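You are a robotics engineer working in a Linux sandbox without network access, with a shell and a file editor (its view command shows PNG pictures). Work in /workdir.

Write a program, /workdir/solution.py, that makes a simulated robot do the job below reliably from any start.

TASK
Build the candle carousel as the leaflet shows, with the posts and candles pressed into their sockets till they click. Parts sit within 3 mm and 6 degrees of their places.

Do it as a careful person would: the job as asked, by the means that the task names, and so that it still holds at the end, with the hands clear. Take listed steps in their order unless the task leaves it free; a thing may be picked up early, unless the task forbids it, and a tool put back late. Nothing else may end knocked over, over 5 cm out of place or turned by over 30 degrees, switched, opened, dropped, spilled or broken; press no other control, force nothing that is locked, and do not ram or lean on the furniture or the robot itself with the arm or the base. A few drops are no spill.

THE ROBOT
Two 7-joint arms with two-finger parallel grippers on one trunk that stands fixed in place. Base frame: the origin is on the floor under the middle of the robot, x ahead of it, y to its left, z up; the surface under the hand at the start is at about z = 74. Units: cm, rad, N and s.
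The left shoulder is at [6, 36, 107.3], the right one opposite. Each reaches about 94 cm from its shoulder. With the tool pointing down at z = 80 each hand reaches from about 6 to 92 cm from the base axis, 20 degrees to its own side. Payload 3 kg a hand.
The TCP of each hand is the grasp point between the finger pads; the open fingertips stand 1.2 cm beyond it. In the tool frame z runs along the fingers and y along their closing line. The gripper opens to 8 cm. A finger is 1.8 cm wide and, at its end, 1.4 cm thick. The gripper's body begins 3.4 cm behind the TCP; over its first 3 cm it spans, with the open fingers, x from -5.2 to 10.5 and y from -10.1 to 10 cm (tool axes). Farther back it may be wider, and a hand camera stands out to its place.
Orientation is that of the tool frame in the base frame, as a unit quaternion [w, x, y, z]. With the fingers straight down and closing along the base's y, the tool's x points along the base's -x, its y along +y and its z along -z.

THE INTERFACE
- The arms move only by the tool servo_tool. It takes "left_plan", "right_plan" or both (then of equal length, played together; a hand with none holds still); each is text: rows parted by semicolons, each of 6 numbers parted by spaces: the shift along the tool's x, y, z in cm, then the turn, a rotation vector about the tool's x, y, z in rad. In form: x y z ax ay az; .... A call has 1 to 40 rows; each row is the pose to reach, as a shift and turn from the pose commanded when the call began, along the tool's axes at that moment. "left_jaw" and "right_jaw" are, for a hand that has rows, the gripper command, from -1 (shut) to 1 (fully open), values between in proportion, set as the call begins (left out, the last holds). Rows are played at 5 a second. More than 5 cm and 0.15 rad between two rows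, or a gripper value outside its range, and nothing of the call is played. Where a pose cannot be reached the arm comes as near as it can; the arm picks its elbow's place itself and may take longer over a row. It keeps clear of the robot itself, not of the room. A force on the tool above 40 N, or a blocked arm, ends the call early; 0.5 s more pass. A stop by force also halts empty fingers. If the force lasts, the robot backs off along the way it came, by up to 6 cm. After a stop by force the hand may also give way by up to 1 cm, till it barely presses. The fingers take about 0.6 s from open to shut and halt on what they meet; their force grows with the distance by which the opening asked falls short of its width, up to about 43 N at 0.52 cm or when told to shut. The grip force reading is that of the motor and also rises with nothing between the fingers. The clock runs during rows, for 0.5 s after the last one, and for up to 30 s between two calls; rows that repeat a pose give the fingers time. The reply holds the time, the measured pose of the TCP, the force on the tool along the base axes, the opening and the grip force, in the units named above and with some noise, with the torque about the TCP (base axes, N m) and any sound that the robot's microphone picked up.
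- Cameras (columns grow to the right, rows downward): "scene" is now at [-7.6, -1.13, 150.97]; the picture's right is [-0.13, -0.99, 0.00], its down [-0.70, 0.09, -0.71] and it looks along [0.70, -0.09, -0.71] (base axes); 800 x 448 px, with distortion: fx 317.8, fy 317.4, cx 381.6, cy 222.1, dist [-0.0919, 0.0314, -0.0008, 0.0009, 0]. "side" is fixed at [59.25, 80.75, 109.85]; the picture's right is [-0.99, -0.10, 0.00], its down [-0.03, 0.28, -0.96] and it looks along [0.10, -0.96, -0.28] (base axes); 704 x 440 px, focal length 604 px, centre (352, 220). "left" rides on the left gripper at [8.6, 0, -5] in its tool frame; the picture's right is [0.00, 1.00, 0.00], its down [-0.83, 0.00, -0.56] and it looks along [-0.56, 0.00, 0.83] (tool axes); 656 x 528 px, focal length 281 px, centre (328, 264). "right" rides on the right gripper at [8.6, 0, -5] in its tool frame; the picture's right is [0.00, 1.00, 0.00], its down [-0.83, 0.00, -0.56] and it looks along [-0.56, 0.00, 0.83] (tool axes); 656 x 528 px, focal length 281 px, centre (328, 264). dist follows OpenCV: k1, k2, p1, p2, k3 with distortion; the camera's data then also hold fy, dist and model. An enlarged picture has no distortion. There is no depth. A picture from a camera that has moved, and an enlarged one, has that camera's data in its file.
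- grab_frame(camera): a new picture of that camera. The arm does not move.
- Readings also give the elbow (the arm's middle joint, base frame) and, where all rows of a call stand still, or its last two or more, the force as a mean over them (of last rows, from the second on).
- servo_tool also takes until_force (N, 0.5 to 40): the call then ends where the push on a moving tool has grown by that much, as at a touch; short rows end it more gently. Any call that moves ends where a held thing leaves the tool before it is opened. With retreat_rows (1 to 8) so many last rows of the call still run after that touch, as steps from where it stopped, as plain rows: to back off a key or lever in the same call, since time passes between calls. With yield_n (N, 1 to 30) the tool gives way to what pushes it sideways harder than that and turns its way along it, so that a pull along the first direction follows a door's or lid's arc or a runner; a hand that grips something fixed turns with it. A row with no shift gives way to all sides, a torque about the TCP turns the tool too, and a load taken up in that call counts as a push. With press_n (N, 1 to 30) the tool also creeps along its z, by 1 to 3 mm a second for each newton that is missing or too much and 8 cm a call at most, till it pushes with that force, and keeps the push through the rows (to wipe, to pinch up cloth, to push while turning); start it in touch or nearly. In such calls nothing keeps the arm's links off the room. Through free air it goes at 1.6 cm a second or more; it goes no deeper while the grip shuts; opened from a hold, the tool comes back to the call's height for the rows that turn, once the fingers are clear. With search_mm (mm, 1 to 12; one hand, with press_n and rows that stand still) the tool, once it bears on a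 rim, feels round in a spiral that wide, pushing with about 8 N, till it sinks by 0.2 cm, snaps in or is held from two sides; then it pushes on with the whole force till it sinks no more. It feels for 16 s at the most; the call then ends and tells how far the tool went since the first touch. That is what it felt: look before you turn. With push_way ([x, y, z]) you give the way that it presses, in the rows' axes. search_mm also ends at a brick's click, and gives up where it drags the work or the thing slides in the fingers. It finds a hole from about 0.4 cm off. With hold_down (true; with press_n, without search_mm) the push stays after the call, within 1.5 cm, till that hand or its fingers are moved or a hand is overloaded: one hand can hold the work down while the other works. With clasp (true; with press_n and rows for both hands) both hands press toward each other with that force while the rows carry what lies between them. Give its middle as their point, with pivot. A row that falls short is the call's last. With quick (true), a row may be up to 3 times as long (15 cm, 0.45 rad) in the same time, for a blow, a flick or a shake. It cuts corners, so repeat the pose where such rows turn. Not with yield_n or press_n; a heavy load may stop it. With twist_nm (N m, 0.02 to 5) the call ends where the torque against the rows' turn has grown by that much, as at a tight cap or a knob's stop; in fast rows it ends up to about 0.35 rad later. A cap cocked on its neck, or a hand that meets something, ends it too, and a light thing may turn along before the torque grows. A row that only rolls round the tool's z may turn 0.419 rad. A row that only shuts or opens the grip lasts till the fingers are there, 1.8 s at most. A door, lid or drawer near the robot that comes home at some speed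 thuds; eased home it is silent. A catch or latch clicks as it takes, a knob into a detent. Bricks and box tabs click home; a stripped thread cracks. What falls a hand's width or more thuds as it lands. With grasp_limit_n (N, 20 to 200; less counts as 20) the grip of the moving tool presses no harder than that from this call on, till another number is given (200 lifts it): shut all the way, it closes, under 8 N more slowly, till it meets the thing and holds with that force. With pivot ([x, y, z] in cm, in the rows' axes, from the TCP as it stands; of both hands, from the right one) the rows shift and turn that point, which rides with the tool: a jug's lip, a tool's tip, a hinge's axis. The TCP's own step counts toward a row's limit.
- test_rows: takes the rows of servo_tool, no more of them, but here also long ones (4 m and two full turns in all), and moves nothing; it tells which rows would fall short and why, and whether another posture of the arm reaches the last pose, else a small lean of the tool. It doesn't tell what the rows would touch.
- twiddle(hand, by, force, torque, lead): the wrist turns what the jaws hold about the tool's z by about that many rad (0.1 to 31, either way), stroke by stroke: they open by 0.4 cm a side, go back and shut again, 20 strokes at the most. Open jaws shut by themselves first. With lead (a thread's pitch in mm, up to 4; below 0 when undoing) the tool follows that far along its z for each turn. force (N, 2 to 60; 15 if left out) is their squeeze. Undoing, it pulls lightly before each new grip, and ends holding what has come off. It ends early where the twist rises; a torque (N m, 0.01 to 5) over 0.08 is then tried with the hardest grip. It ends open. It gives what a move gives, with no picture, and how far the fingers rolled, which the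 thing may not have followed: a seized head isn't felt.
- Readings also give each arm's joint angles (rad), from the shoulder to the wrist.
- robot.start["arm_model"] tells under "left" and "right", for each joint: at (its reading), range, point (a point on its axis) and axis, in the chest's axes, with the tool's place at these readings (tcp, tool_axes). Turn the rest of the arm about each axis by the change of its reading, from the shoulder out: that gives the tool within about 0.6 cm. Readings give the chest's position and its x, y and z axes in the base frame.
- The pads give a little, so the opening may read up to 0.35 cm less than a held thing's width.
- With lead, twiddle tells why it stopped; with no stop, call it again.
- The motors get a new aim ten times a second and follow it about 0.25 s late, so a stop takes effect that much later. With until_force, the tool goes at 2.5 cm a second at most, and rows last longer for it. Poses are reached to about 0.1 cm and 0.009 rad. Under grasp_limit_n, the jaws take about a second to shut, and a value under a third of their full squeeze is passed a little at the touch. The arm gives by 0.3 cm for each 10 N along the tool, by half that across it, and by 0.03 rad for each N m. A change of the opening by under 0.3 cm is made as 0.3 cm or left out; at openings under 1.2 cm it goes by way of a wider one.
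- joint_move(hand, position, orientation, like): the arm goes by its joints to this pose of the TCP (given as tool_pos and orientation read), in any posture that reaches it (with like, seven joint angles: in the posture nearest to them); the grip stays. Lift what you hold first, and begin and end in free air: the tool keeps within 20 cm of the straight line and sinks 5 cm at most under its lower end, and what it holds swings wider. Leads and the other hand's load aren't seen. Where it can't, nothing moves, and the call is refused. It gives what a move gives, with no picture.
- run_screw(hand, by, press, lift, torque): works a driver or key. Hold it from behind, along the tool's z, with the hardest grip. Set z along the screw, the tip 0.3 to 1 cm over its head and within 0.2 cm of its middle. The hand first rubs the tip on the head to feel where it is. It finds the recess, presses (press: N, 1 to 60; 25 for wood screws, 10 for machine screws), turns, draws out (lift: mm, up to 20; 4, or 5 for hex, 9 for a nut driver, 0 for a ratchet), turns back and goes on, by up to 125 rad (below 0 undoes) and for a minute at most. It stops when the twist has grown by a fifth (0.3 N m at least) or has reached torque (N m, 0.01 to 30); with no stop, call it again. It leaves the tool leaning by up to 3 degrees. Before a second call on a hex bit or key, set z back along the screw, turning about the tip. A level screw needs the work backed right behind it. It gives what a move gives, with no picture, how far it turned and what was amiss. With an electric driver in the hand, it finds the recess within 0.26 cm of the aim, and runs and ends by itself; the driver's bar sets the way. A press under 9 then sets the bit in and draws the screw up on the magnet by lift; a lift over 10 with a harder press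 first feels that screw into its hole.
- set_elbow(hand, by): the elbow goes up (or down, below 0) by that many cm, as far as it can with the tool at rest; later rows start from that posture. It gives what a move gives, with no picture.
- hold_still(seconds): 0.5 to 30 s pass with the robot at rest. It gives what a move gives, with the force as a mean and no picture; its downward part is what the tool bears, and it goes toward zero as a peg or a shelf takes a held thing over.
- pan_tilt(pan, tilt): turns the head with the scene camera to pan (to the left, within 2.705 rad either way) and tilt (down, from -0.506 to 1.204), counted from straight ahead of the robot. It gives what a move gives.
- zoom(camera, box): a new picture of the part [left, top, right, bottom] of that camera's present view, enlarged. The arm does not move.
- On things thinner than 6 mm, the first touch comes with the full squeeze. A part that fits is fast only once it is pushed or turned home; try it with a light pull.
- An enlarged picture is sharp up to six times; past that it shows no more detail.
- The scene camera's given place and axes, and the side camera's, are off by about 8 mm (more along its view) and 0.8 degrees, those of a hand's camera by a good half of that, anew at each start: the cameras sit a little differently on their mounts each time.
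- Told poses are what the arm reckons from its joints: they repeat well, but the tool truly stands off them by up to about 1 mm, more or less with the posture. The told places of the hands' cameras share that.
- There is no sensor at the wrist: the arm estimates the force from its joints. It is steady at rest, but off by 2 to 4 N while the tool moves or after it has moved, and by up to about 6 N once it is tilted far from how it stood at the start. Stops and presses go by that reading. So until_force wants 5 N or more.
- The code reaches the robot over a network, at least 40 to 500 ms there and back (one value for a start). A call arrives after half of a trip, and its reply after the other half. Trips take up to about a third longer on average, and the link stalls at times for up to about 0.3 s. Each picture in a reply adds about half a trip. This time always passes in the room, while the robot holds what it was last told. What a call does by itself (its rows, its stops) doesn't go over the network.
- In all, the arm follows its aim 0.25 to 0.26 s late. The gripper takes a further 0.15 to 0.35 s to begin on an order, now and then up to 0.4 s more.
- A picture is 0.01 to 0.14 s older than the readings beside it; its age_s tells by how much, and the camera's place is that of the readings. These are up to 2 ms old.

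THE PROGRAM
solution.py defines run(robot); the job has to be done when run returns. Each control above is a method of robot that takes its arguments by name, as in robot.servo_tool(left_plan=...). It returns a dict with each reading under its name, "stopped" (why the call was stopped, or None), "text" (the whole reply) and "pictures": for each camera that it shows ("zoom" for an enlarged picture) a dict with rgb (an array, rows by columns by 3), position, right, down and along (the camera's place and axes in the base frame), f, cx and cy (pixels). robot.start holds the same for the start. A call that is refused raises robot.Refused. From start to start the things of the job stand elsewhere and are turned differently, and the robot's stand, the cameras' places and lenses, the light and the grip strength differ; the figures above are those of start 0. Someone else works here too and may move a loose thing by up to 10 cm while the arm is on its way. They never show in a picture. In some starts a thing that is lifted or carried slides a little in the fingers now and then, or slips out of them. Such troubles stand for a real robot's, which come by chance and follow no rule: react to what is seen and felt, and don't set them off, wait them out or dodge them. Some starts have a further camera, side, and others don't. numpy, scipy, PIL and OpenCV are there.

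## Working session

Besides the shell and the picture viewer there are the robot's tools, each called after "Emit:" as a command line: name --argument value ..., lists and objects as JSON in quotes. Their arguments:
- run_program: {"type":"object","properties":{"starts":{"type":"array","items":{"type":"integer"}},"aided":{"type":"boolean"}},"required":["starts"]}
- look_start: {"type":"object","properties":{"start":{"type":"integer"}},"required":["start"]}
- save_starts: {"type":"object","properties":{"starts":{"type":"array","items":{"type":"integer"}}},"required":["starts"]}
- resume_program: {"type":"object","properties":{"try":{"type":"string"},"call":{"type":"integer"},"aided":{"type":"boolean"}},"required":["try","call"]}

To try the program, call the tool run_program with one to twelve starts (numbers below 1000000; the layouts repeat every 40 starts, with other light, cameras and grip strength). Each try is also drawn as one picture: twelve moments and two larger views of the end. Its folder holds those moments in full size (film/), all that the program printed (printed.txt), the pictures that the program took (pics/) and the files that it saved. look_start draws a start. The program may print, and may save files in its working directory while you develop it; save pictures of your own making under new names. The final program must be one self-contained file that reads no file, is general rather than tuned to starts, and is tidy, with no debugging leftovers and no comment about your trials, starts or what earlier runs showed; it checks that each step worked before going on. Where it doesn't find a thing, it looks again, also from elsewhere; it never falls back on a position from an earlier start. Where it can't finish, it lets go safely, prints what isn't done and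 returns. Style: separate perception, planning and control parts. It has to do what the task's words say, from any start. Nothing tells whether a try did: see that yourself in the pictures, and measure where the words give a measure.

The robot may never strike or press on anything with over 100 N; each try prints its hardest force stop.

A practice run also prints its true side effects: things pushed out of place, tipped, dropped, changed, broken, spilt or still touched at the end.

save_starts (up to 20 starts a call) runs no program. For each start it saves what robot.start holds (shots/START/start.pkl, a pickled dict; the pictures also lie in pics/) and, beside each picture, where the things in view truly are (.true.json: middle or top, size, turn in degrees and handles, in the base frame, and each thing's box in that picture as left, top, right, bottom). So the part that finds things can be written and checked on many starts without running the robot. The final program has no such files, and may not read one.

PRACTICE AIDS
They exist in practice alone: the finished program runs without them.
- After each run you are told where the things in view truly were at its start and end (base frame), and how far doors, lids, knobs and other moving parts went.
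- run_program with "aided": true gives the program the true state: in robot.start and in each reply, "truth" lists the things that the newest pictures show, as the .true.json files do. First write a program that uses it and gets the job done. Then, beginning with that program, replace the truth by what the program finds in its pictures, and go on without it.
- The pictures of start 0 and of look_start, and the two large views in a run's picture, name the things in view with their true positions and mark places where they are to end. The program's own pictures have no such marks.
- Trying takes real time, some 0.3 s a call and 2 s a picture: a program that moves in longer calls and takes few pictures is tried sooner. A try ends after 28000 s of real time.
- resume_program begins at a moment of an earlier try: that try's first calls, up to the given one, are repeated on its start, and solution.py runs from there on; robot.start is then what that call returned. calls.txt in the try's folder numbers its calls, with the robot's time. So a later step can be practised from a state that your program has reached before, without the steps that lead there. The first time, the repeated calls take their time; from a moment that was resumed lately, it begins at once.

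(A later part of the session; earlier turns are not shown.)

```bash
cd /workdir/dev/src && cat d_vision.py
```

```text
# ======================================================================================
# Perception
# ======================================================================================

def ramp(value, low, high):
    return np.clip((value - low) / (high - low), 0, 1)


def likeness(rgb):
    """For white-balanced pixels, how much each looks like each of the colours, from 0 to 1."""
    logs = np.log(np.maximum(rgb, 0) + 4)
    red, blue = logs[..., 0] - logs[..., 1], logs[..., 2] - logs[..., 1]
    warm = ramp(red, 0.0, 0.1) * ramp(-red, -0.65, -0.5)
    walnut = ramp(red + 0.45 * blue, 0.11, 0.18) * ramp(-rgb[..., 1], -125, -100)
    like = {
        WOOD: warm * ramp(-blue, 0.13, 0.23) * (1 - walnut) * ramp(blue, -1.0, -0.75),
        WALNUT: warm * ramp(red, 0.12, 0.2) * walnut,
        BRASS: warm * ramp(-blue, 0.4, 0.65),
        TIMBER: warm * ramp(-blue, 0.13, 0.23),
        RED: ramp(red, 0.45, 0.7),
        GREEN: ramp(-red, 0.12, 0.28) * ramp(-blue, 0.0, 0.15),
        GREY: ramp(-np.hypot(red, blue), -0.2, -0.12),
    }
    return np.stack([like[colour] for colour in sorted(like)], -1).astype(np.float32)


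class View:
    """An undistorted, white-balanced picture and the pose of its camera."""

    def __init__(self, picture, fix=np.eye(4), white=128.0, blockers=()):
        self.blockers = list(blockers)    # the hands, as they stood when it was taken
        axes = np.c_[picture["right"], picture["down"], picture["along"]]
        self.at = pose(picture["position"], Rotation.from_matrix(axes).as_matrix()) @ fix
        self.focal = float(picture["f"])
        self.centre = np.array([picture["cx"], picture["cy"]]) - 0.5
        self.rgb = (picture["rgb"] * (128 / np.asarray(white))).astype(np.float32)
        self.size = np.array(self.rgb.shape[1::-1])
        self.maps = {}

    @property
    def eye(self):
        return self.at[:3, 3]

    def project(self, points):
        """Pixel coordinates and depths."""
        local = (points - self.eye) @ self.at[:3, :3]
        depth = np.maximum(local[..., 2], 0.1)
        return self.centre + self.focal * local[..., :2] / depth[..., None], depth

    def shows(self, pixels, margin=0):
        return ((pixels >= margin) & (pixels <= self.size - 1 - margin)).all(-1)

    def merit(self, points):
        """How well the view shows these points: whole, large and clear of its own fingers."""
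        pixels, depth = self.project(points)
        slope = np.abs(pixels - self.centre) / self.focal
        fingers = (pixels[:, 1] > self.centre[1] + 0.3 * self.focal) & (slope[:, 0] > 0.3)
        return np.mean(self.shows(pixels) & ~fingers) ** 4 * np.mean(self.focal / depth) ** 0.5

    def window(self, points, margin):
        """The box of the picture's own proportions that shows the points with a margin."""
        pixels, depth = self.project(np.atleast_2d(points))
        border = (margin * self.focal / depth)[:, None]
        low = np.clip((pixels - border).min(0), 0, self.size)
        high = np.clip((pixels + border).max(0), 0, self.size)
        half = self.size / 2 * max(((high - low) / self.size).max(), 1 / 6)
        middle = np.clip((low + high) / 2, half, self.size - half)
        return [float(value) for value in (*(middle - half), *(middle + half))]

    def sample(self, pixels):
        """Colours at a two-dimensional array of pixel coordinates."""
        return cv2.remap(self.rgb, pixels.astype(np.float32), None, cv2.INTER_LINEAR,
                         borderMode=cv2.BORDER_REPLICATE)

    def like(self, pixels, colour, blur):
        """How much the picture, blurred by so many pixels, shows the colour at the pixels."""
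        level = max(0, round(2 * math.log2(max(blur, 0.7) / 0.7)))
        if level not in self.maps:
            maps = likeness(cv2.GaussianBlur(self.rgb, (0, 0), 0.6))
            maps = cv2.GaussianBlur(maps, (0, 0), 0.7 * 2 ** (level / 2))
            self.maps[level] = np.pad(maps, ((0, 1), (0, 1), (0, 0)))
        cell = np.clip(np.round(pixels), -1, self.size).astype(int)
        return self.maps[level][cell[..., 1], cell[..., 0], colour]


def without(view, things):
    """The view with these things painted over in the table's colour."""
    like = likeness(cv2.GaussianBlur(view.rgb, (0, 0), 0.6))
    view = copy.copy(view)
    view.rgb, view.maps = view.rgb.copy(), {}
    for thing in things:
        pixels, depth = view.project(thing.cloud)
        size = 2 * math.ceil(min(0.45 * view.focal / np.median(depth), 40)) + 1
        for colour in set(thing.shape.colours):
            columns, rows = pixels[view.shows(pixels) & (thing.shape.colours == colour)].T
            dots = np.zeros(like.shape[:2], np.uint8)
            dots[rows.astype(int), columns.astype(int)] = 1
            covered = cv2.dilate(dots, np.ones((size, size))) > 0
            view.rgb[covered & (like[..., colour] > 0.1)] = 128
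    return view


def table_colour(view):
    """The colour of the bare table, which fills most of the work area in the view."""
    pixels = view.project(grid(*WORK_AREA, 0.7) + TABLE * EZ)[0]
    colours = view.sample(pixels[view.shows(pixels)][None])[0]
    middle = np.median(colours, axis=0)
    for spread_of_table in (0.3, 0.2, 0.12):
        ratio = np.log((colours + 1) / middle)
        near = np.abs(ratio - 0.6 * ratio.mean(1, keepdims=True)).max(1) < spread_of_table
        middle = np.median(colours[near], axis=0)
    return middle


def some(indices, most):
    """At most so many of the indices, evenly spread."""
    return indices[np.linspace(0, len(indices) - 1, min(most, len(indices))).astype(int)]


def visible_edges(view, thing, blockers=(), most=450):
    """The thing's edges that the view shows, and which of them are outlines rather than creases."""
    edges = thing.shape.edges(apply(inv(thing.at), view.eye)).moved(thing.at)
    way = unit(view.eye - edges.point)
    facing = np.sort([(way * edges.normal_a).sum(1), (way * edges.normal_b).sum(1)], axis=0)
    outline = facing[0] < 0.02
    sharp = (edges.normal_a * edges.normal_b).sum(1) < 0.75
    usable = (facing[1] > -0.02) & (outline | sharp)
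    usable &= np.abs((way * edges.tangent).sum(1)) < 0.97
    chosen = some(np.flatnonzero(usable & view.shows(view.project(edges.point)[0], 4)), most)
    lifted = edges.point + 0.06 * unit(edges.normal_a + edges.normal_b)
    for blocker in dict.fromkeys([thing, *blockers, *view.blockers]):
        chosen = chosen[~blocker.hides(lifted[chosen], view.eye)]
    return edges.take(chosen), outline[chosen]


def across_edges(view, edges):
    """Unit vectors square to each edge and to the line of sight, pointing off the solid."""
    across = unit(np.cross(edges.tangent, view.eye - edges.point))
    outward = (across * (edges.normal_a + edges.normal_b)).sum(1)
    return across * np.where(outward < 0, -1, 1)[:, None]


class Template:
    """Points that a view should show in the colours of some things, and points beside the things
    that it should not."""

    def __init__(self, view, things, margin, blockers=()):
        self.view = view
        self.blur = 0.6 * margin * view.focal / view.project(things[0].middle)[1]
        points, colours, sides = [], [], []
        most = 400 // len(things)
        for thing in things:
            edges, outline = visible_edges(view, thing, [*things, *blockers], most)
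            points.append((edges.point + margin * across_edges(view, edges))[outline])
            colours.append(edges.colour[outline])
            sides.append(np.full(outline.sum(), -1))
            own = thing.shape.colours
            chosen = np.concatenate([some(np.flatnonzero(own == colour), most // 2)
                                     for colour in set(own) - {GREY}])
            cloud = thing.cloud
            for blocker in (*things, *blockers, *view.blockers):
                chosen = chosen[~blocker.hides(cloud[chosen], view.eye)]
            points.append(cloud[chosen])
            colours.append(own[chosen])
            sides.append(np.ones(len(chosen), int))
        self.points, self.colours, sides = map(np.concatenate, (points, colours, sides))
        group = 2 * self.colours + (sides > 0)
        share = np.maximum(np.bincount(group)[group], 12) * len(set(self.colours))
        self.weights = sides / share

    def scores(self, shifts):
        """From -1 to 1, how well the picture shows the things at each of these shifts."""
        pixels = self.view.project(self.points + np.asarray(shifts)[:, None])[0]
        return self.view.like(pixels, self.colours, self.blur) @ self.weights


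def grid(xs, ys, step):
    """Level shifts that cover these ranges."""
    steps = [np.linspace(low, high, round((high - low) / step) + 1) for low, high in (xs, ys)]
    return np.array([(x, y, 0.0) for x in steps[0] for y in steps[1]])


def lattice(axes, span, step):
    """Shifts of up to span either way along each of these directions."""
    steps = np.linspace(-span, span, 2 * round(span / step) + 1)
    return np.array(list(itertools.product(steps, repeat=len(axes)))) @ np.array(axes)


def best_match(views, build, poses, shifts, margin, blockers=()):
    """The score and the pose of the best match among the poses, each tried at all the shifts.

    build(pose) gives the things to look for."""
    scores = np.array([np.mean([Template(view, build(at), margin, blockers).scores(shifts)
                                for view in views], axis=0) for at in poses])
    which, shift = np.unravel_index(scores.argmax(), scores.shape)
    return scores.max(), shifted(poses[which], shifts[shift])


def apart(matches, count, distance):
    """The best few of these scored poses that are not at the same place."""
    chosen = []
    for score, at in sorted(matches, key=lambda match: -match[0]):
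        if len(chosen) < count and all(math.dist(at[:3, 3], other[:3, 3]) > distance
                                       for _, other in chosen):
            chosen.append((score, at))
    return chosen


def all_round(shape, rest, period, step):
    """Poses of a shape that lies as rest does, centred on the origin and turned about it so that
    its ends move by a step. It looks the same after a turn by period; 0 stands for any turn."""
    rest = shifted(rest, -apply(rest, shape.centre) * (1, 1, 0))
    radius = np.linalg.norm(apply(rest, shape.cloud)[:, :2], axis=1).max()
    yaws = np.arange(0, period, min(step / radius, 0.3 * step)) if period else [0.0]
    return [flat(0, 0, 0, yaw) @ rest for yaw in yaws]


def scan(view, shape, rest, period, places, count):
    """The likeliest poses, among these places, of a shape that lies as rest does."""
    poses = all_round(shape, rest, period, 1.6)
    pixels, depth = view.project(places + apply(rest, shape.centre)[2] * EZ)
    places = places[view.like(pixels, shape.colour, np.median(view.focal / depth) * 0.6) > 0.1]
    matches = []
    cells = np.floor(places / 18)
    for cell in np.unique(cells, axis=0):
        inside = places[(cells == cell).all(1)]
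        middle = inside.mean(0)
        for at in poses:
            at = shifted(at, middle)
            scores = Template(view, [Thing(shape, at)], 0.8).scores(inside - middle)
            matches += [(scores[i], shifted(at, inside[i] - middle))
                        for i in scores.argsort()[-12:]]
    return [at for _, at in apart(matches, count, 3)]


def best_views(views, thing):
    cloud = thing.cloud[::20]
    return sorted(views, key=lambda view: -view.merit(cloud))[:4]


def confirm(views, build, at, margin, span=1.2, turn=0.06):
    """The score and the pose of the best match within a span and a turn of a pose, in the views
    that show it best."""
    ranked = best_views(views, build(at)[0])
    poses = [turned(at, yaw * EZ, at[:3, 3]) for yaw in np.arange(-turn, turn + 0.01, 0.06)]
    return best_match(ranked, build, poses, grid((-span, span), (-span, span), 0.4), margin)


def climb(views, kind, at, blockers):
    """Turns and shifts a pose in ever smaller steps, as long as it matches the views better."""
    for step, span in ((0.5, 2.0), (0.3, 0.9), (0.2, 0.4)):
        angle = min(3 * step / kind.shape.radius, 0.3)
        for _ in range(4):
            middle, before = apply(at, kind.shape.middle), at
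            turns = [sign * angle * axis for axis in at[:3, :3].T[:3 if kind.folds else 2]
                     for sign in SIGNS]
            poses = [at, *(turned(at, turn, middle) for turn in turns)]
            score, at = best_match(views, kind.things, poses, lattice(np.eye(3), span, step),
                                   step, blockers)
            if np.allclose(at[:3, :3], before[:3, :3]):
                break
    return score, at


class Freedom:
    """Six unknowns of a fit: a shift and a turn that move things or views together.

    Each rider comes with the frame that the unknowns are counted in. The sigmas tell how far
    each unknown is expected to be from zero."""

    def __init__(self, sigmas, *riders):
        self.sigmas = np.maximum(sigmas, 1e-5)
        self.riders = {rider: inv(rider.at) @ frame for rider, frame in riders}
        self.total = np.eye(4)

    @property
    def value(self):
        return np.r_[self.total[:3, 3], rotvec(self.total)]

    def step(self, change):
        motion = pose(change[:3], rot(change[3:]))
        self.total = self.total @ motion
        for rider, offset in self.riders.items():
            rider.at = rider.at @ offset @ motion @ inv(offset)

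    def effect(self, rider, points, gradient):
        """How the unknowns change the measurements that have these gradients at these points."""
        if rider not in self.riders:
            return np.zeros((len(points), 6))
        frame = rider.at @ self.riders[rider]
        moment = np.cross(points - frame[:3, 3], gradient)
        return np.hstack([gradient @ frame[:3, :3], moment @ frame[:3, :3]])


class EdgeSearch:
    """The colour steps found along short lines across the edges of one thing in one view."""

    def __init__(self, view, thing, blockers, reach):
        self.view, self.thing = view, thing
        edges, self.outline = visible_edges(view, thing, blockers)
        self.count = len(edges.point)
        if not self.count:
            return
        self.points = edges.point
        self.pixels, depth = view.project(edges.point)
        self.scale = float(np.median(view.focal / depth))
        along = unit(view.project(edges.point + 0.01 * edges.tangent)[0] - self.pixels)
        self.across = along[:, ::-1] * [1, -1]
        outward = view.project(edges.point + 0.01 * across_edges(view, edges))[0] - self.pixels
        self.across *= np.where((outward * self.across).sum(1) < 0, -1, 1)[:, None]
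        inward = -((self.pixels - view.centre) * self.across).sum(1) / view.focal
        self.gradient = (np.c_[self.across, inward] @ view.at[:3, :3].T
                         * (view.focal / depth)[:, None])
        self.noise = math.hypot(0.45, 0.012 * self.scale)
        self._find_steps(along, edges.colour, int(np.clip(reach * self.scale, 4, 70)))

    def _find_steps(self, along, colour, reach):
        offsets = np.arange(-reach - 3, reach + 4)
        lines = self.pixels[:, None] + offsets[:, None] * self.across[:, None]
        profile = sum(self.view.sample(lines + 1.3 * k * along[:, None]) for k in (-1, 0, 1)) / 3
        profile = cv2.GaussianBlur(profile, (5, 1), 0.8)
        slope = np.gradient(profile, axis=1)
        level = cv2.blur(profile.mean(2), (7, 1)) + 20
        strength = np.hypot(slope.mean(2), 2.5 * slope.std(2)) / level
        before, middle, after = strength[:, 2:-4], strength[:, 3:-3], strength[:, 4:-2]
        like = likeness(profile)
        like[..., :RED] += 0.5 * like[..., :RED].max(-1, keepdims=True)
        like[..., BRASS] = np.maximum(like[..., BRASS], 0.5 * like[..., RED])    # it mirrors
        like = np.minimum(like[np.arange(self.count), :, colour], 1)
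        inside, outside = like[:, :-6], like[:, 6:]
        fitting = np.where(self.outline[:, None], (0.1 + 0.9 * inside) * (1 - 0.6 * outside),
                           0.1 + 0.4 * np.maximum(inside, outside))
        peak = (middle > before) & (middle >= after) & self.view.shows(lines[:, 3:-3], 2)
        self.weights = peak * fitting * middle ** 2 / (middle ** 2 + 0.035 ** 2)
        bend = np.minimum(before + after - 2 * middle, -1e-9)
        self.places = offsets[3:-3] + np.clip(0.5 * (before - after) / bend, -0.5, 0.5)

    def pull(self, expected, width):
        """Where the steps near the expected offsets lie, and how sure each of them is."""
        near = self.weights * np.exp(-0.5 * ((self.places - expected[:, None]) / width) ** 2)
        total = near.sum(1) + 1e-9
        return (near * self.places).sum(1) / total, total ** 2 / (total ** 2 + 0.12 ** 2)

    def support(self):
        """The share of the outline that has a step right where it should."""
        if not self.count or not self.outline.any():
            return 0.0
        return float(self.pull(np.zeros(self.count), 2 * self.noise)[1][self.outline].mean())


def fit_edges(views, things, freedoms, blockers=(), reach=0.5):
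    """Moves the freedoms' riders till the things' edges lie on the pictures' colour steps.

    Returns the searches of the last round."""
    prior = np.concatenate([freedom.sigmas for freedom in freedoms]) ** -2
    for span in (reach, max(reach / 2.5, 0.1), 0.1, 0):
        searches = [EdgeSearch(view, thing, [*things, *blockers], span)
                    for view in views for thing in things]
        searches = [search for search in searches if search.count >= 6]
        if not span or not searches:
            break
        jacobians = [np.hstack([f.effect(s.thing, s.points, s.gradient)
                                - f.effect(s.view, s.points, s.gradient) for f in freedoms])
                     for s in searches]
        so_far = np.concatenate([freedom.value for freedom in freedoms])
        change = np.zeros(len(prior))
        for share in np.repeat(0.5 * 0.62 ** np.arange(5), 2):
            normal, right = np.diag(prior), -prior * so_far
            for search, jacobian in zip(searches, jacobians):
                width = max(share * span * search.scale, 1.6 * search.noise)
                target, sure = search.pull(jacobian @ change, width)
                weight = sure * min(1, 40 / search.count) / (search.noise ** 2 + (width / 4) ** 2)
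                normal += jacobian.T @ (weight[:, None] * jacobian)
                right += jacobian.T @ (weight * target)
            change = np.linalg.solve(normal, right)
        for freedom, part in zip(freedoms, change.reshape(-1, 6)):
            freedom.step(part)
    return searches
```

```bash
cd /workdir/dev/src && cat e_world.py f_kin.py
```

```text
SEEN, WELL_SEEN, CLEARLY_SEEN = 0.55, 0.82, 0.88    # shares of a thing's outline that are found


class Part(Thing):
    """One part of the kit. Its host is the rack or the part that it sits in, if any."""

    def __init__(self, kind, at, host=None):
        super().__init__(kind.shape, at)
        self.kind, self.host = kind, host
        self.seat, self.held = None, False
        self.pressed, self.clicked = False, False
        self.slot = at if host else None    # where it sat in its rack

    @property
    def stands_free(self):
        """Whether it stands upright on the bare table."""
        return not self.host and not self.held and lean_of(self.at) < 2 * DEG


class Seat:
    """A place in the carousel. Its guides are the things that a part is lined up with."""

    def __init__(self, kind, host, local):
        self.kind, self.host, self.local = kind, host, local
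        self.guides = [host] if isinstance(host, Part) else []

    @property
    def at(self):
        return self.host.at @ self.local

    def nearest(self, at):
        """Of the poses that fill the seat equally well, the one nearest to this pose."""
        yaw = yaw_of(inv(self.at) @ at)
        spare = wrap(yaw, self.kind.period) if self.kind.period else 0.0
        return self.at @ flat(0, 0, 0, yaw - spare)

    def error(self, at):
        """How far a part at this pose is off to the side, too high, leaning and turned."""
        offset = inv(self.nearest(at)) @ at
        return math.hypot(*offset[:2, 3]), offset[2, 3], lean_of(offset), yaw_of(offset)

    def holds(self, at):
        side, height, lean, turn = self.error(at)
        return max(side, abs(height)) < 0.27 and max(lean, abs(turn)) < 5 * DEG

    def is_entered(self, at):
        """Whether a part at this pose only needs pushing home."""
        side, height, lean, turn = self.error(at)
        return (side < 0.45 and -0.5 < height < self.kind.entry - 0.2
                and max(lean, abs(turn)) < 9 * DEG)


class TenonSeat(Seat):
    """The crossbar's place, on the shoulders of the two posts."""

    def __init__(self, posts):
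        super().__init__(CROSSBAR, posts[0], None)
        self.guides = posts

    @property
    def at(self):
        a, b = (post.point(0, 0, SHOULDER + 1.2) for post in self.guides)
        return flat(*((a + b) / 2 - 1.2 * EZ), math.atan2(*(b - a)[1::-1]))


class SpindleSeat(Seat):
    """The spindle's place, in the turntable's hub and through the crossbar's middle hole."""

    def __init__(self, turntable, crossbar):
        super().__init__(SPINDLE, turntable, flat(0, 0, SPINDLE_FOOT))
        self.guides = [crossbar]

    @property
    def at(self):
        foot, crossbar = (self.host.at @ self.local)[:3, 3], self.guides[0]
        upright = flat(*foot, yaw_of(crossbar.at))
        return turned(upright, swing(EZ, crossbar.point(0, 0, 1.2) - foot), foot)


def leaflet(world):
    """The seats of the carousel, step by step as the leaflet has them."""
    base, turntable, crossbar, spindle = (world.of_kind(kind)[0]
                                          for kind in (BASE, TURNTABLE, CROSSBAR, SPINDLE))
    return [[Seat(TURNTABLE, base, flat(0, 0, PIN_COLLAR))],
            [Seat(TREE, turntable, flat(*at, 0.7)) for at in TREE_PLACES],
            [Seat(POST, base, flat(*at, SOCKET_FLOOR)) for at in POST_PLACES],
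            [Seat(CANDLE, base, flat(*at, SOCKET_FLOOR)) for at in CANDLE_PLACES],
            [TenonSeat(world.of_kind(POST))],
            [SpindleSeat(turntable, crossbar)],
            [Seat(VANE, spindle, place) for place in VANE_PLACES]]


class World:
    """Where the racks and the parts are, as far as the pictures have shown."""

    def __init__(self):
        self.racks, self.parts = [], []
        self.stages = []    # the leaflet's steps, each a list of seats

    def of_kind(self, kind):
        return [part for part in self.parts if part.kind is kind]

    def things(self, *left_out):
        return [thing for thing in self.racks + self.parts if thing not in left_out]

    def open_stages(self):
        """The free seats of each step of the leaflet that is not done."""
        taken = [part.seat for part in self.parts]
        stages = ([seat for seat in stage if seat not in taken] for stage in self.stages)
        return [seats for seats in stages if seats]

    def spares(self, kind):
        """The parts of a kind that are not built in, in the order in which they are best taken:
        stray ones first, and of the vanes the hardest to reach while all seats are still free."""
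        far_first = -1 if kind is VANE else 1
        return sorted((part for part in self.of_kind(kind) if not part.seat),
                      key=lambda part: (part.host in self.racks, far_first * part.middle[0]))

    def homes(self, part):
        """The poses at which a lost part may still sit, or may have dropped into a hole."""
        holes = [part.slot] * (part.slot is not None)
        holes += [seat.nearest(part.at) for seats in self.open_stages()[:1] for seat in seats
                  if seat.kind is part.kind]
        return [part.at] * bool(part.host) + [at for at in holes
                                              if math.dist(at[:2, 3], part.at[:2, 3]) < 3]

    def bare_places(self):
        """Places on the table, one cm apart, that no known thing stands on."""
        places = grid(*WORK_AREA, 1.0)
        feet = [[0, 0, 0], *(point for thing in self.things() for point in thing.cloud
                             if point[2] < TABLE + 0.5)]
        return places[cKDTree(feet).query(places + TABLE * EZ)[0] > 0.9]

    def family(self, thing):
        """The thing and all that it carries."""
        return [thing, *(member for part in self.parts if part.host is thing
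                         for member in self.family(part))]

    def move(self, thing, at):
        change = at @ inv(thing.at)
        for member in self.family(thing):
            member.at = change @ member.at

    def freedom(self, thing, sigmas, frame=None):
        frame = thing.at if frame is None else frame
        return Freedom(sigmas, *((member, frame) for member in self.family(thing)))

    def on_table(self, thing, shift=0.4, turn=0.05):
        return self.freedom(thing, (shift, shift, 0.04, 0, 0, turn), pose(thing.middle))

    def fit(self, views, things, freedoms, reach=0.4):
        """Fits the things to the views; returns for each how much of its outline was found.

        The first view is the one whose arm will act, so the others yield to it."""
        views = [copy.copy(view) for view in views]
        slack = [Freedom([0.12 if i else 0.04] * 3 + [0.002 if i else 0.001] * 3, (view, view.at))
                 for i, view in enumerate(views)]
        searches = fit_edges(views, things, freedoms + slack, self.things(), reach)
        return [support([s for s in searches if s.thing is thing]) for thing in things]

    def shows(self, views, part):
        """Whether the views bear out a part's pose, as far as other things do not hide it."""
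        searches = [EdgeSearch(view, part, self.things(), 0) for view in views]
        searches = [search for search in searches if search.count > 20]
        return not searches or max(search.support() for search in searches) > 0.4

    def anchor(self, views, *left_out):
        """Corrects the poses of views from afar by the large things that they show."""
        large = [thing for thing in self.racks + self.of_kind(BASE) if thing not in left_out]
        slack = [Freedom([0.15] * 3 + [0.004] * 3, (view, view.at)) for view in views]
        fit_edges(views, large, slack, self.things(*left_out))
        return views

    def fit_at_seat(self, views, part, freedom, seat):
        """Fits a part together with its seat's guides; tells how well the worst of them is seen."""
        base = self.of_kind(BASE)[0]
        freedoms = [freedom, self.on_table(base, 0.15, 0.005)]
        freedoms += [self.freedom(guide, (0.05, 0.05, 0.06, 0.008, 0.008, 0.05))
                     for guide in seat.guides if guide is not base]
        # The vanes that sit in the hub show how it is turned when they hide its holes.
        marks = [vane for vane in self.of_kind(VANE) if vane.host in seat.guides and vane != part]
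        found = self.fit(views, [part, *seat.guides, *marks], freedoms)
        return min(found[:1 + len(seat.guides)])

    def fit_loose(self, views, part):
        """Fits a part that lies on the table, even if it has been nudged by a cm or two."""
        found = self.fit(views, [part], [self.on_table(part)])[0]
        if found < 0.8:
            first = part.at
            turn = 0.3 if part.kind.folds or not part.stands_free else 0.0
            self.move(part, confirm(views, part.kind.things, first, 0.35, 2.4, turn)[1])
            self.fit(views, [part], [self.on_table(part)])
            again = self.fit(views, [part], [self.on_table(part)])[0]
            if again > found + 0.03:
                return again
            self.move(part, first)
        return found

    def fit_best(self, views, part, starts, freedom):
        """Fits a part from each of these poses and keeps the best fit, the first if in doubt."""
        fits = []
        for at in starts:
            self.move(part, at)
            self.fit(views, [part], [freedom()], 0.6)
            if part.kind is SPINDLE:
                find_holes(views, part)
            fits.append((self.fit(views, [part], [freedom()])[0], part.at))
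        found, at = max(fits, key=lambda fit: fit[0] + 0.025 * (fit is fits[0]))
        self.move(part, at)
        return found

    def fit_along(self, views, part, starts, freedom):
        """Like fit_best; then tries a poor fit farther along the part, which its sides allow."""
        found = self.fit_best(views, part, starts, freedom)
        if found < CLEARLY_SEEN:
            starts = [part.at @ pose(step * part.kind.long_axis)
                      for step in (0, -0.7, 0.7, -1.4, 1.4, -2.1, 2.1)]
            found = self.fit_best(views, part, starts, freedom)
        return found

    def fit_closely(self, views, part, starts=None):
        """Fits a part that may be a little off in any way."""
        return self.fit_along(views, part, starts or [part.at],
                              lambda: self.freedom(part, [0.3] * 3 + [0.1] * 3, pose(part.middle)))

    def fit_anywhere(self, views, part):
        """Fits a part that is near its pose but may lie or lean in any way."""
        kind, others = part.kind, self.things(*self.family(part))
        score, at = climb([without(view, others) for view in views], kind, part.at, others)
        starts = [part.at, at] if score > 0.25 else [part.at]
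        if kind.twin is not None:
            starts += [kind.double(start) for start in starts]
        found = self.fit_closely(views, part, starts)
        if kind is CROSSBAR and part.at[2, 2] < 0:
            part.at = kind.double(kind.double(part.at))
        return found

    def fit_resting(self, views, part):
        """Fits a part that is about at its place, whichever way it has come to rest."""
        kind, others, guess = part.kind, self.things(*self.family(part)), part.at
        bare, place = [without(view, others) for view in views], part.point(*kind.shape.centre)
        starts = []
        for rest, period in kind.rests:
            poses = [shifted(at, place * (1, 1, 0)) for at in all_round(kind.shape, rest, period, 1)]
            at = best_match(bare, kind.things, poses, lattice([EX, EY], 2.4, 0.4), 0.5, others)[1]
            either_way = kind.twin is END_OVER_END and lean_of(at) > 1
            starts += [at, kind.double(at)] if either_way else [at]
        found = self.fit_best(views, part, starts, lambda: self.on_table(part, 0.4, 0.1))
        if found < WELL_SEEN and kind is not BASE:
            on_table, part.at = part.at, guess
            anywhere = self.fit_anywhere(views, part)
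            if anywhere > found + 0.05:
                return anywhere
            part.at = on_table
        return found

    def fit_in_place(self, views, part):
        """Fits a part that sits in or on something, within its play."""
        if part.kind is SPINDLE and lean_of(part.at) < 10 * DEG:
            find_holes(views, part)
        frame = pose(part.point(*part.kind.grips[0].point))
        play = self.freedom(part, (0.2, 0.2, 0.06, 0.02, 0.02, 0.05), frame)
        return self.fit(views, [part], [play])[0]

    def fit_held(self, views, part, tool):
        """Fits a part in the fingers, even if it has slid or turned between them."""
        def freedom():
            return Freedom((0.3, 0.06, 0.3, 0.012, 0.05, 0.05), (part, tool))

        def swung(at, degrees):
            return turned(at, degrees * DEG * tool[:3, 1], tool[:3, 3])

        before = at = part.at
        found = self.fit_best(views, part, [before], freedom)
        if found > CLEARLY_SEEN:
            return found
        others = self.things(part)
        bare = [without(view, others) for view in views]
        for most, turn, span, step in ((72, 8, 3, 0.5), (4, 2, 0.6, 0.2)):
            poses = [swung(at, degrees) for degrees in range(-most, most + 1, turn)]
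            at = best_match(bare, part.kind.things, poses, lattice(tool[:3, :3].T[::2], span, step),
                            max(step, 0.3), others)[1]
        slid = [swung(shifted(before, -drop * EZ), degrees) for drop in (0, 0.7, 1.4, 2.1)
                for degrees in (0, -10, 10, -20, 20)]
        return self.fit_along(views, part, [part.at, at, *slid[1:]], freedom)

    def lodge(self, part):
        """Works out from a part's pose what it sits in or lies on."""
        part.host = part.seat = None
        for seat in itertools.chain(*self.open_stages()):
            ready = all(guide.seat or guide.kind is BASE for guide in seat.guides)
            if (seat.kind is part.kind and ready and seat.holds(part.at)
                    and part.clicked == part.kind.clicks):
                part.host, part.seat = seat.host, seat
                return
        cloud = part.cloud
        lowest = cloud[cloud[:, 2].argmin()]
        if lowest[2] > TABLE + 0.45:
            part.host = min(self.things(*self.family(part)),
                            key=lambda thing: cdist([lowest], thing.cloud).min())
        elif lean_of(part.at) < 5 * DEG:
            x, y, _ = part.at[:3, 3]
            self.move(part, flat(x, y, TABLE, yaw_of(part.at)))


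def support(searches):
    searches = [search for search in searches if search.count]
    counts = [search.outline.sum() for search in searches]
    return float(np.dot([search.support() for search in searches], counts)) / max(sum(counts), 1)


def read_table(views_by_hand):
    """Finds the kit in pictures taken from several sides; the first of each hand's pictures is an
    overview. Returns the world, each hand's camera correction, and the names of missing things."""
    world, missing = World(), []
    views = [view for some_views in views_by_hand for view in some_views]
    mounts = [Freedom([0.4] * 3 + [0.01] * 3, *((view, view.at) for view in some_views))
              for some_views in views_by_hand]
    freedoms = mounts + [Freedom([0.04] * 3 + [0.001] * 3, (view, view.at)) for view in views]

    def find(model, period, turns, count, margin):
        bare = world.bare_places()
        places = [at @ flat(0, 0, 0, turn) for lead, *_ in views_by_hand
                  for at in scan(lead, model.shape, flat(0, 0, TABLE), period, bare, count + 2)
                  for turn in turns]
        matches = apart([confirm(views, model.things, at, margin) for at in places], count, 3)
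        missing.extend([model.name] * (count - len(matches)))
        return [at for _, at in matches]

    def find_loose(kind, count, margin):
        for at in find(kind, kind.period, [0], count, margin):
            world.parts.append(Part(kind, at))
            freedoms.append(world.on_table(world.parts[-1], 1.0, 0.1))

    def adjust(reach):
        loose = [part for part in world.parts if not part.host]
        fit_edges(views, loose + world.racks, freedoms, world.parts, reach)

    find_loose(BASE, 1, 0.6)
    adjust(1.5)
    for rack in RACKS:
        for at in find(rack, math.pi, rack.turns, 1, 0.4):
            block = Thing(rack.shape, at)
            world.racks.append(block)
            world.parts += [Part(kind, at @ slot, block) for kind, slot in rack.slots]
            freedoms.append(world.on_table(block))
    adjust(0.8)
    for kind, count in ((CROSSBAR, 1), (TURNTABLE, 1), (TREE, 2)):
        find_loose(kind, count, 0.4)
    adjust(0.8)
    for part in world.parts:
        if support([EdgeSearch(view, part, world.things(), 0)
                    for view in best_views(views, part)]) < 0.4:
            missing.append(part.kind.name)
    if not missing:
        world.stages = leaflet(world)
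    return world, [mount.total for mount in mounts], missing


def likely_places(world, views, part):
    """The poses at which the views may show a lost part, standing or lying, the likeliest first."""
    kind, others = part.kind, world.things(*world.family(part))
    views = [without(view, others) for view in views]
    shifts = grid((-2, 2), (-2, 2), 0.5)
    if kind is not BASE:
        shifts = np.vstack([shifts + height * EZ for height in (0, 1, 2, 3, 4)])
    matches = [best_match(views, kind.things, [at], shifts, 0.5, others)
               for view, (rest, period) in itertools.product(views, kind.rests)
               for at in scan(view, kind.shape, rest, period, grid(*WORK_AREA, 1.0), 4)]
    return [at for score, at in apart(matches, 4, 1.5) if score > 0.15]


def find_holes(views, spindle):
    """Turns the spindle so that its square holes lie on the dark spots of its hub."""
    turns = np.arange(-30, 30, 2) * DEG
    spots = np.array([[apply(spindle.at @ flat(0, 0, 0, turn), place[:3, 3])
                       for place in VANE_PLACES] for turn in turns])
    dark = np.zeros(len(turns))
    for view in views:
        pixels = view.project(spots)[0]
        hidden = ~view.shows(pixels)
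        for blocker in (spindle, *view.blockers):
            above = spots.reshape(-1, 3) + 0.1 * spindle.at[:3, 2]
            hidden |= blocker.hides(above, view.eye).reshape(hidden.shape)
        if not hidden.all():
            light = view.sample(pixels).mean(2)
            dark += np.where(hidden, 0, ramp(-light / np.median(light[~hidden]), -0.8, -0.3)).sum(1)
    if dark.max() > 1:
        turn = turns[sum(np.roll(dark, step) for step in range(-2, 3)).argmax()]
        spindle.at = spindle.at @ flat(0, 0, 0, turn)


# ======================================================================================
# Planning
# ======================================================================================

class Chain:
    """The joints of one arm."""
    PITCH, SWIVEL, ELBOW, ROLL = 1, 2, 3, 6
    STRETCHED = 0.47    # the elbow's reading when the arm is straight
    READY = np.array([0.1, 0.13, 0.08, 1.9, 0.0, 1.1, 0.2])    # fingers down, well in reach

    def __init__(self, model, chest):
        self.zero = np.array(model["at"])
        self.low, self.high = np.array(model["range"]).T
        # An upper arm that leans far back or swivels far tends to flip over at the shoulder.
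        self.low[self.PITCH], self.low[self.SWIVEL], self.high[self.SWIVEL] = -0.4, -1.6, 1.6
        self.points = apply(chest, model["point"])
        self.axes = unit(model["axis"]) @ chest[:3, :3].T
        self.tool = chest @ pose(model["tcp"], np.array(model["tool_axes"]).T)
        self.roll_sign = np.sign(self.axes[self.ROLL] @ self.tool[:3, 2])

    def forward(self, joints):
        """The tool's pose, and a point and the direction of each joint's axis."""
        turn, shift = np.eye(3), np.zeros(3)
        points, axes = np.empty((7, 3)), np.empty((7, 3))
        for i, change in enumerate(joints - self.zero):
            points[i], axes[i] = turn @ self.points[i] + shift, turn @ self.axes[i]
            turn = turn @ rot(self.axes[i] * change)
            shift = points[i] - turn @ self.points[i]
        return pose(shift, turn) @ self.tool, points, axes

    def follow(self, goal, seed):
        """Joint angles near the seed that reach the goal, whatever the limits; None if too far."""
        joints = np.array(seed, float)
        for _ in range(20):
            tool, points, axes = self.forward(joints)
            error = np.r_[(goal[:3, 3] - tool[:3, 3]) / 30,
                          cv2.Rodrigues(goal[:3, :3] @ tool[:3, :3].T)[0].ravel()]
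            if np.linalg.norm(error) < 1e-3:
                return joints
            jacobian = np.vstack([np.cross(axes, tool[:3, 3] - points).T / 30, axes.T])
            step = jacobian.T @ np.linalg.solve(jacobian @ jacobian.T + 1e-4 * np.eye(6), error)
            joints += step * min(1, 0.5 / np.abs(step).max())
            joints[self.ELBOW] = max(joints[self.ELBOW], self.STRETCHED + 0.02)
        return None

    def reach(self, goal, seed):
        """Like follow, but the wrist may roll either way round to get there."""
        seed = np.array(seed, float)
        seed[self.ROLL] += self.roll_sign * yaw_of(inv(self.forward(seed)[0]) @ goal)
        joints = self.follow(goal, seed)
        if joints is not None:
            middle = (self.low[self.ROLL] + self.high[self.ROLL]) / 2
            joints[self.ROLL] = middle + wrap(joints[self.ROLL] - middle)
        return joints

    def can_follow(self, leg, joints):
        """Whether the joints keep clear of their limits all along a leg."""
        for tool in leg.poses(6, 0.3):
            joints = self.follow(tool, joints)
            if self.slack(joints) < 0.2:
                return False
        return True

    def slack(self, joints):
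        """How far the joints are from their limits and the arm from being straight."""
        if joints is None:
            return -1.0
        return min((joints - self.low).min(), (self.high - joints).min(),
                   joints[self.ELBOW] - self.STRETCHED)

    def forearm(self, joints):
        """Points in the forearm and in the wrist, which bulges to one side."""
        tool, points, axes = self.forward(joints)
        elbow, wrist, back = points[3], points[5], apply(tool, -20.7 * EZ)
        line = np.linspace(elbow, wrist, 8)
        bulge = line[-5:] + np.outer((2.5, 4, 5.5, 7, 7.5), self.roll_sign * axes[5])
        return np.vstack([line, bulge, (wrist + back) / 2, back])


class Leg:
    """A straight way of the tool, along which it turns about the vertical and tips evenly."""

    def __init__(self, start, goal, long_way=False):
        self.start, self.goal = start, goal
        self.twist = yaw_of(goal @ inv(start))
        self.tip = rotvec(rot(-self.twist * EZ) @ goal[:3, :3] @ start[:3, :3].T)
        if long_way:
            self.twist -= math.copysign(2 * math.pi, self.twist)
        self.shift = goal[:3, 3] - start[:3, 3]
        self.length = np.linalg.norm(self.shift)
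        self.turn = math.hypot(self.twist, np.linalg.norm(self.tip))

    def at(self, share):
        return pose(self.start[:3, 3] + share * self.shift,
                    rot(share * self.twist * EZ) @ rot(share * self.tip) @ self.start[:3, :3])

    def steps(self, length, turn):
        """How many steps of at most this length and turn it takes."""
        return max(1, math.ceil(self.length / length), math.ceil(self.turn / turn))

    def poses(self, length, turn):
        count = self.steps(length, turn)
        return [self.at((i + 1) / count) for i in range(count)]
```

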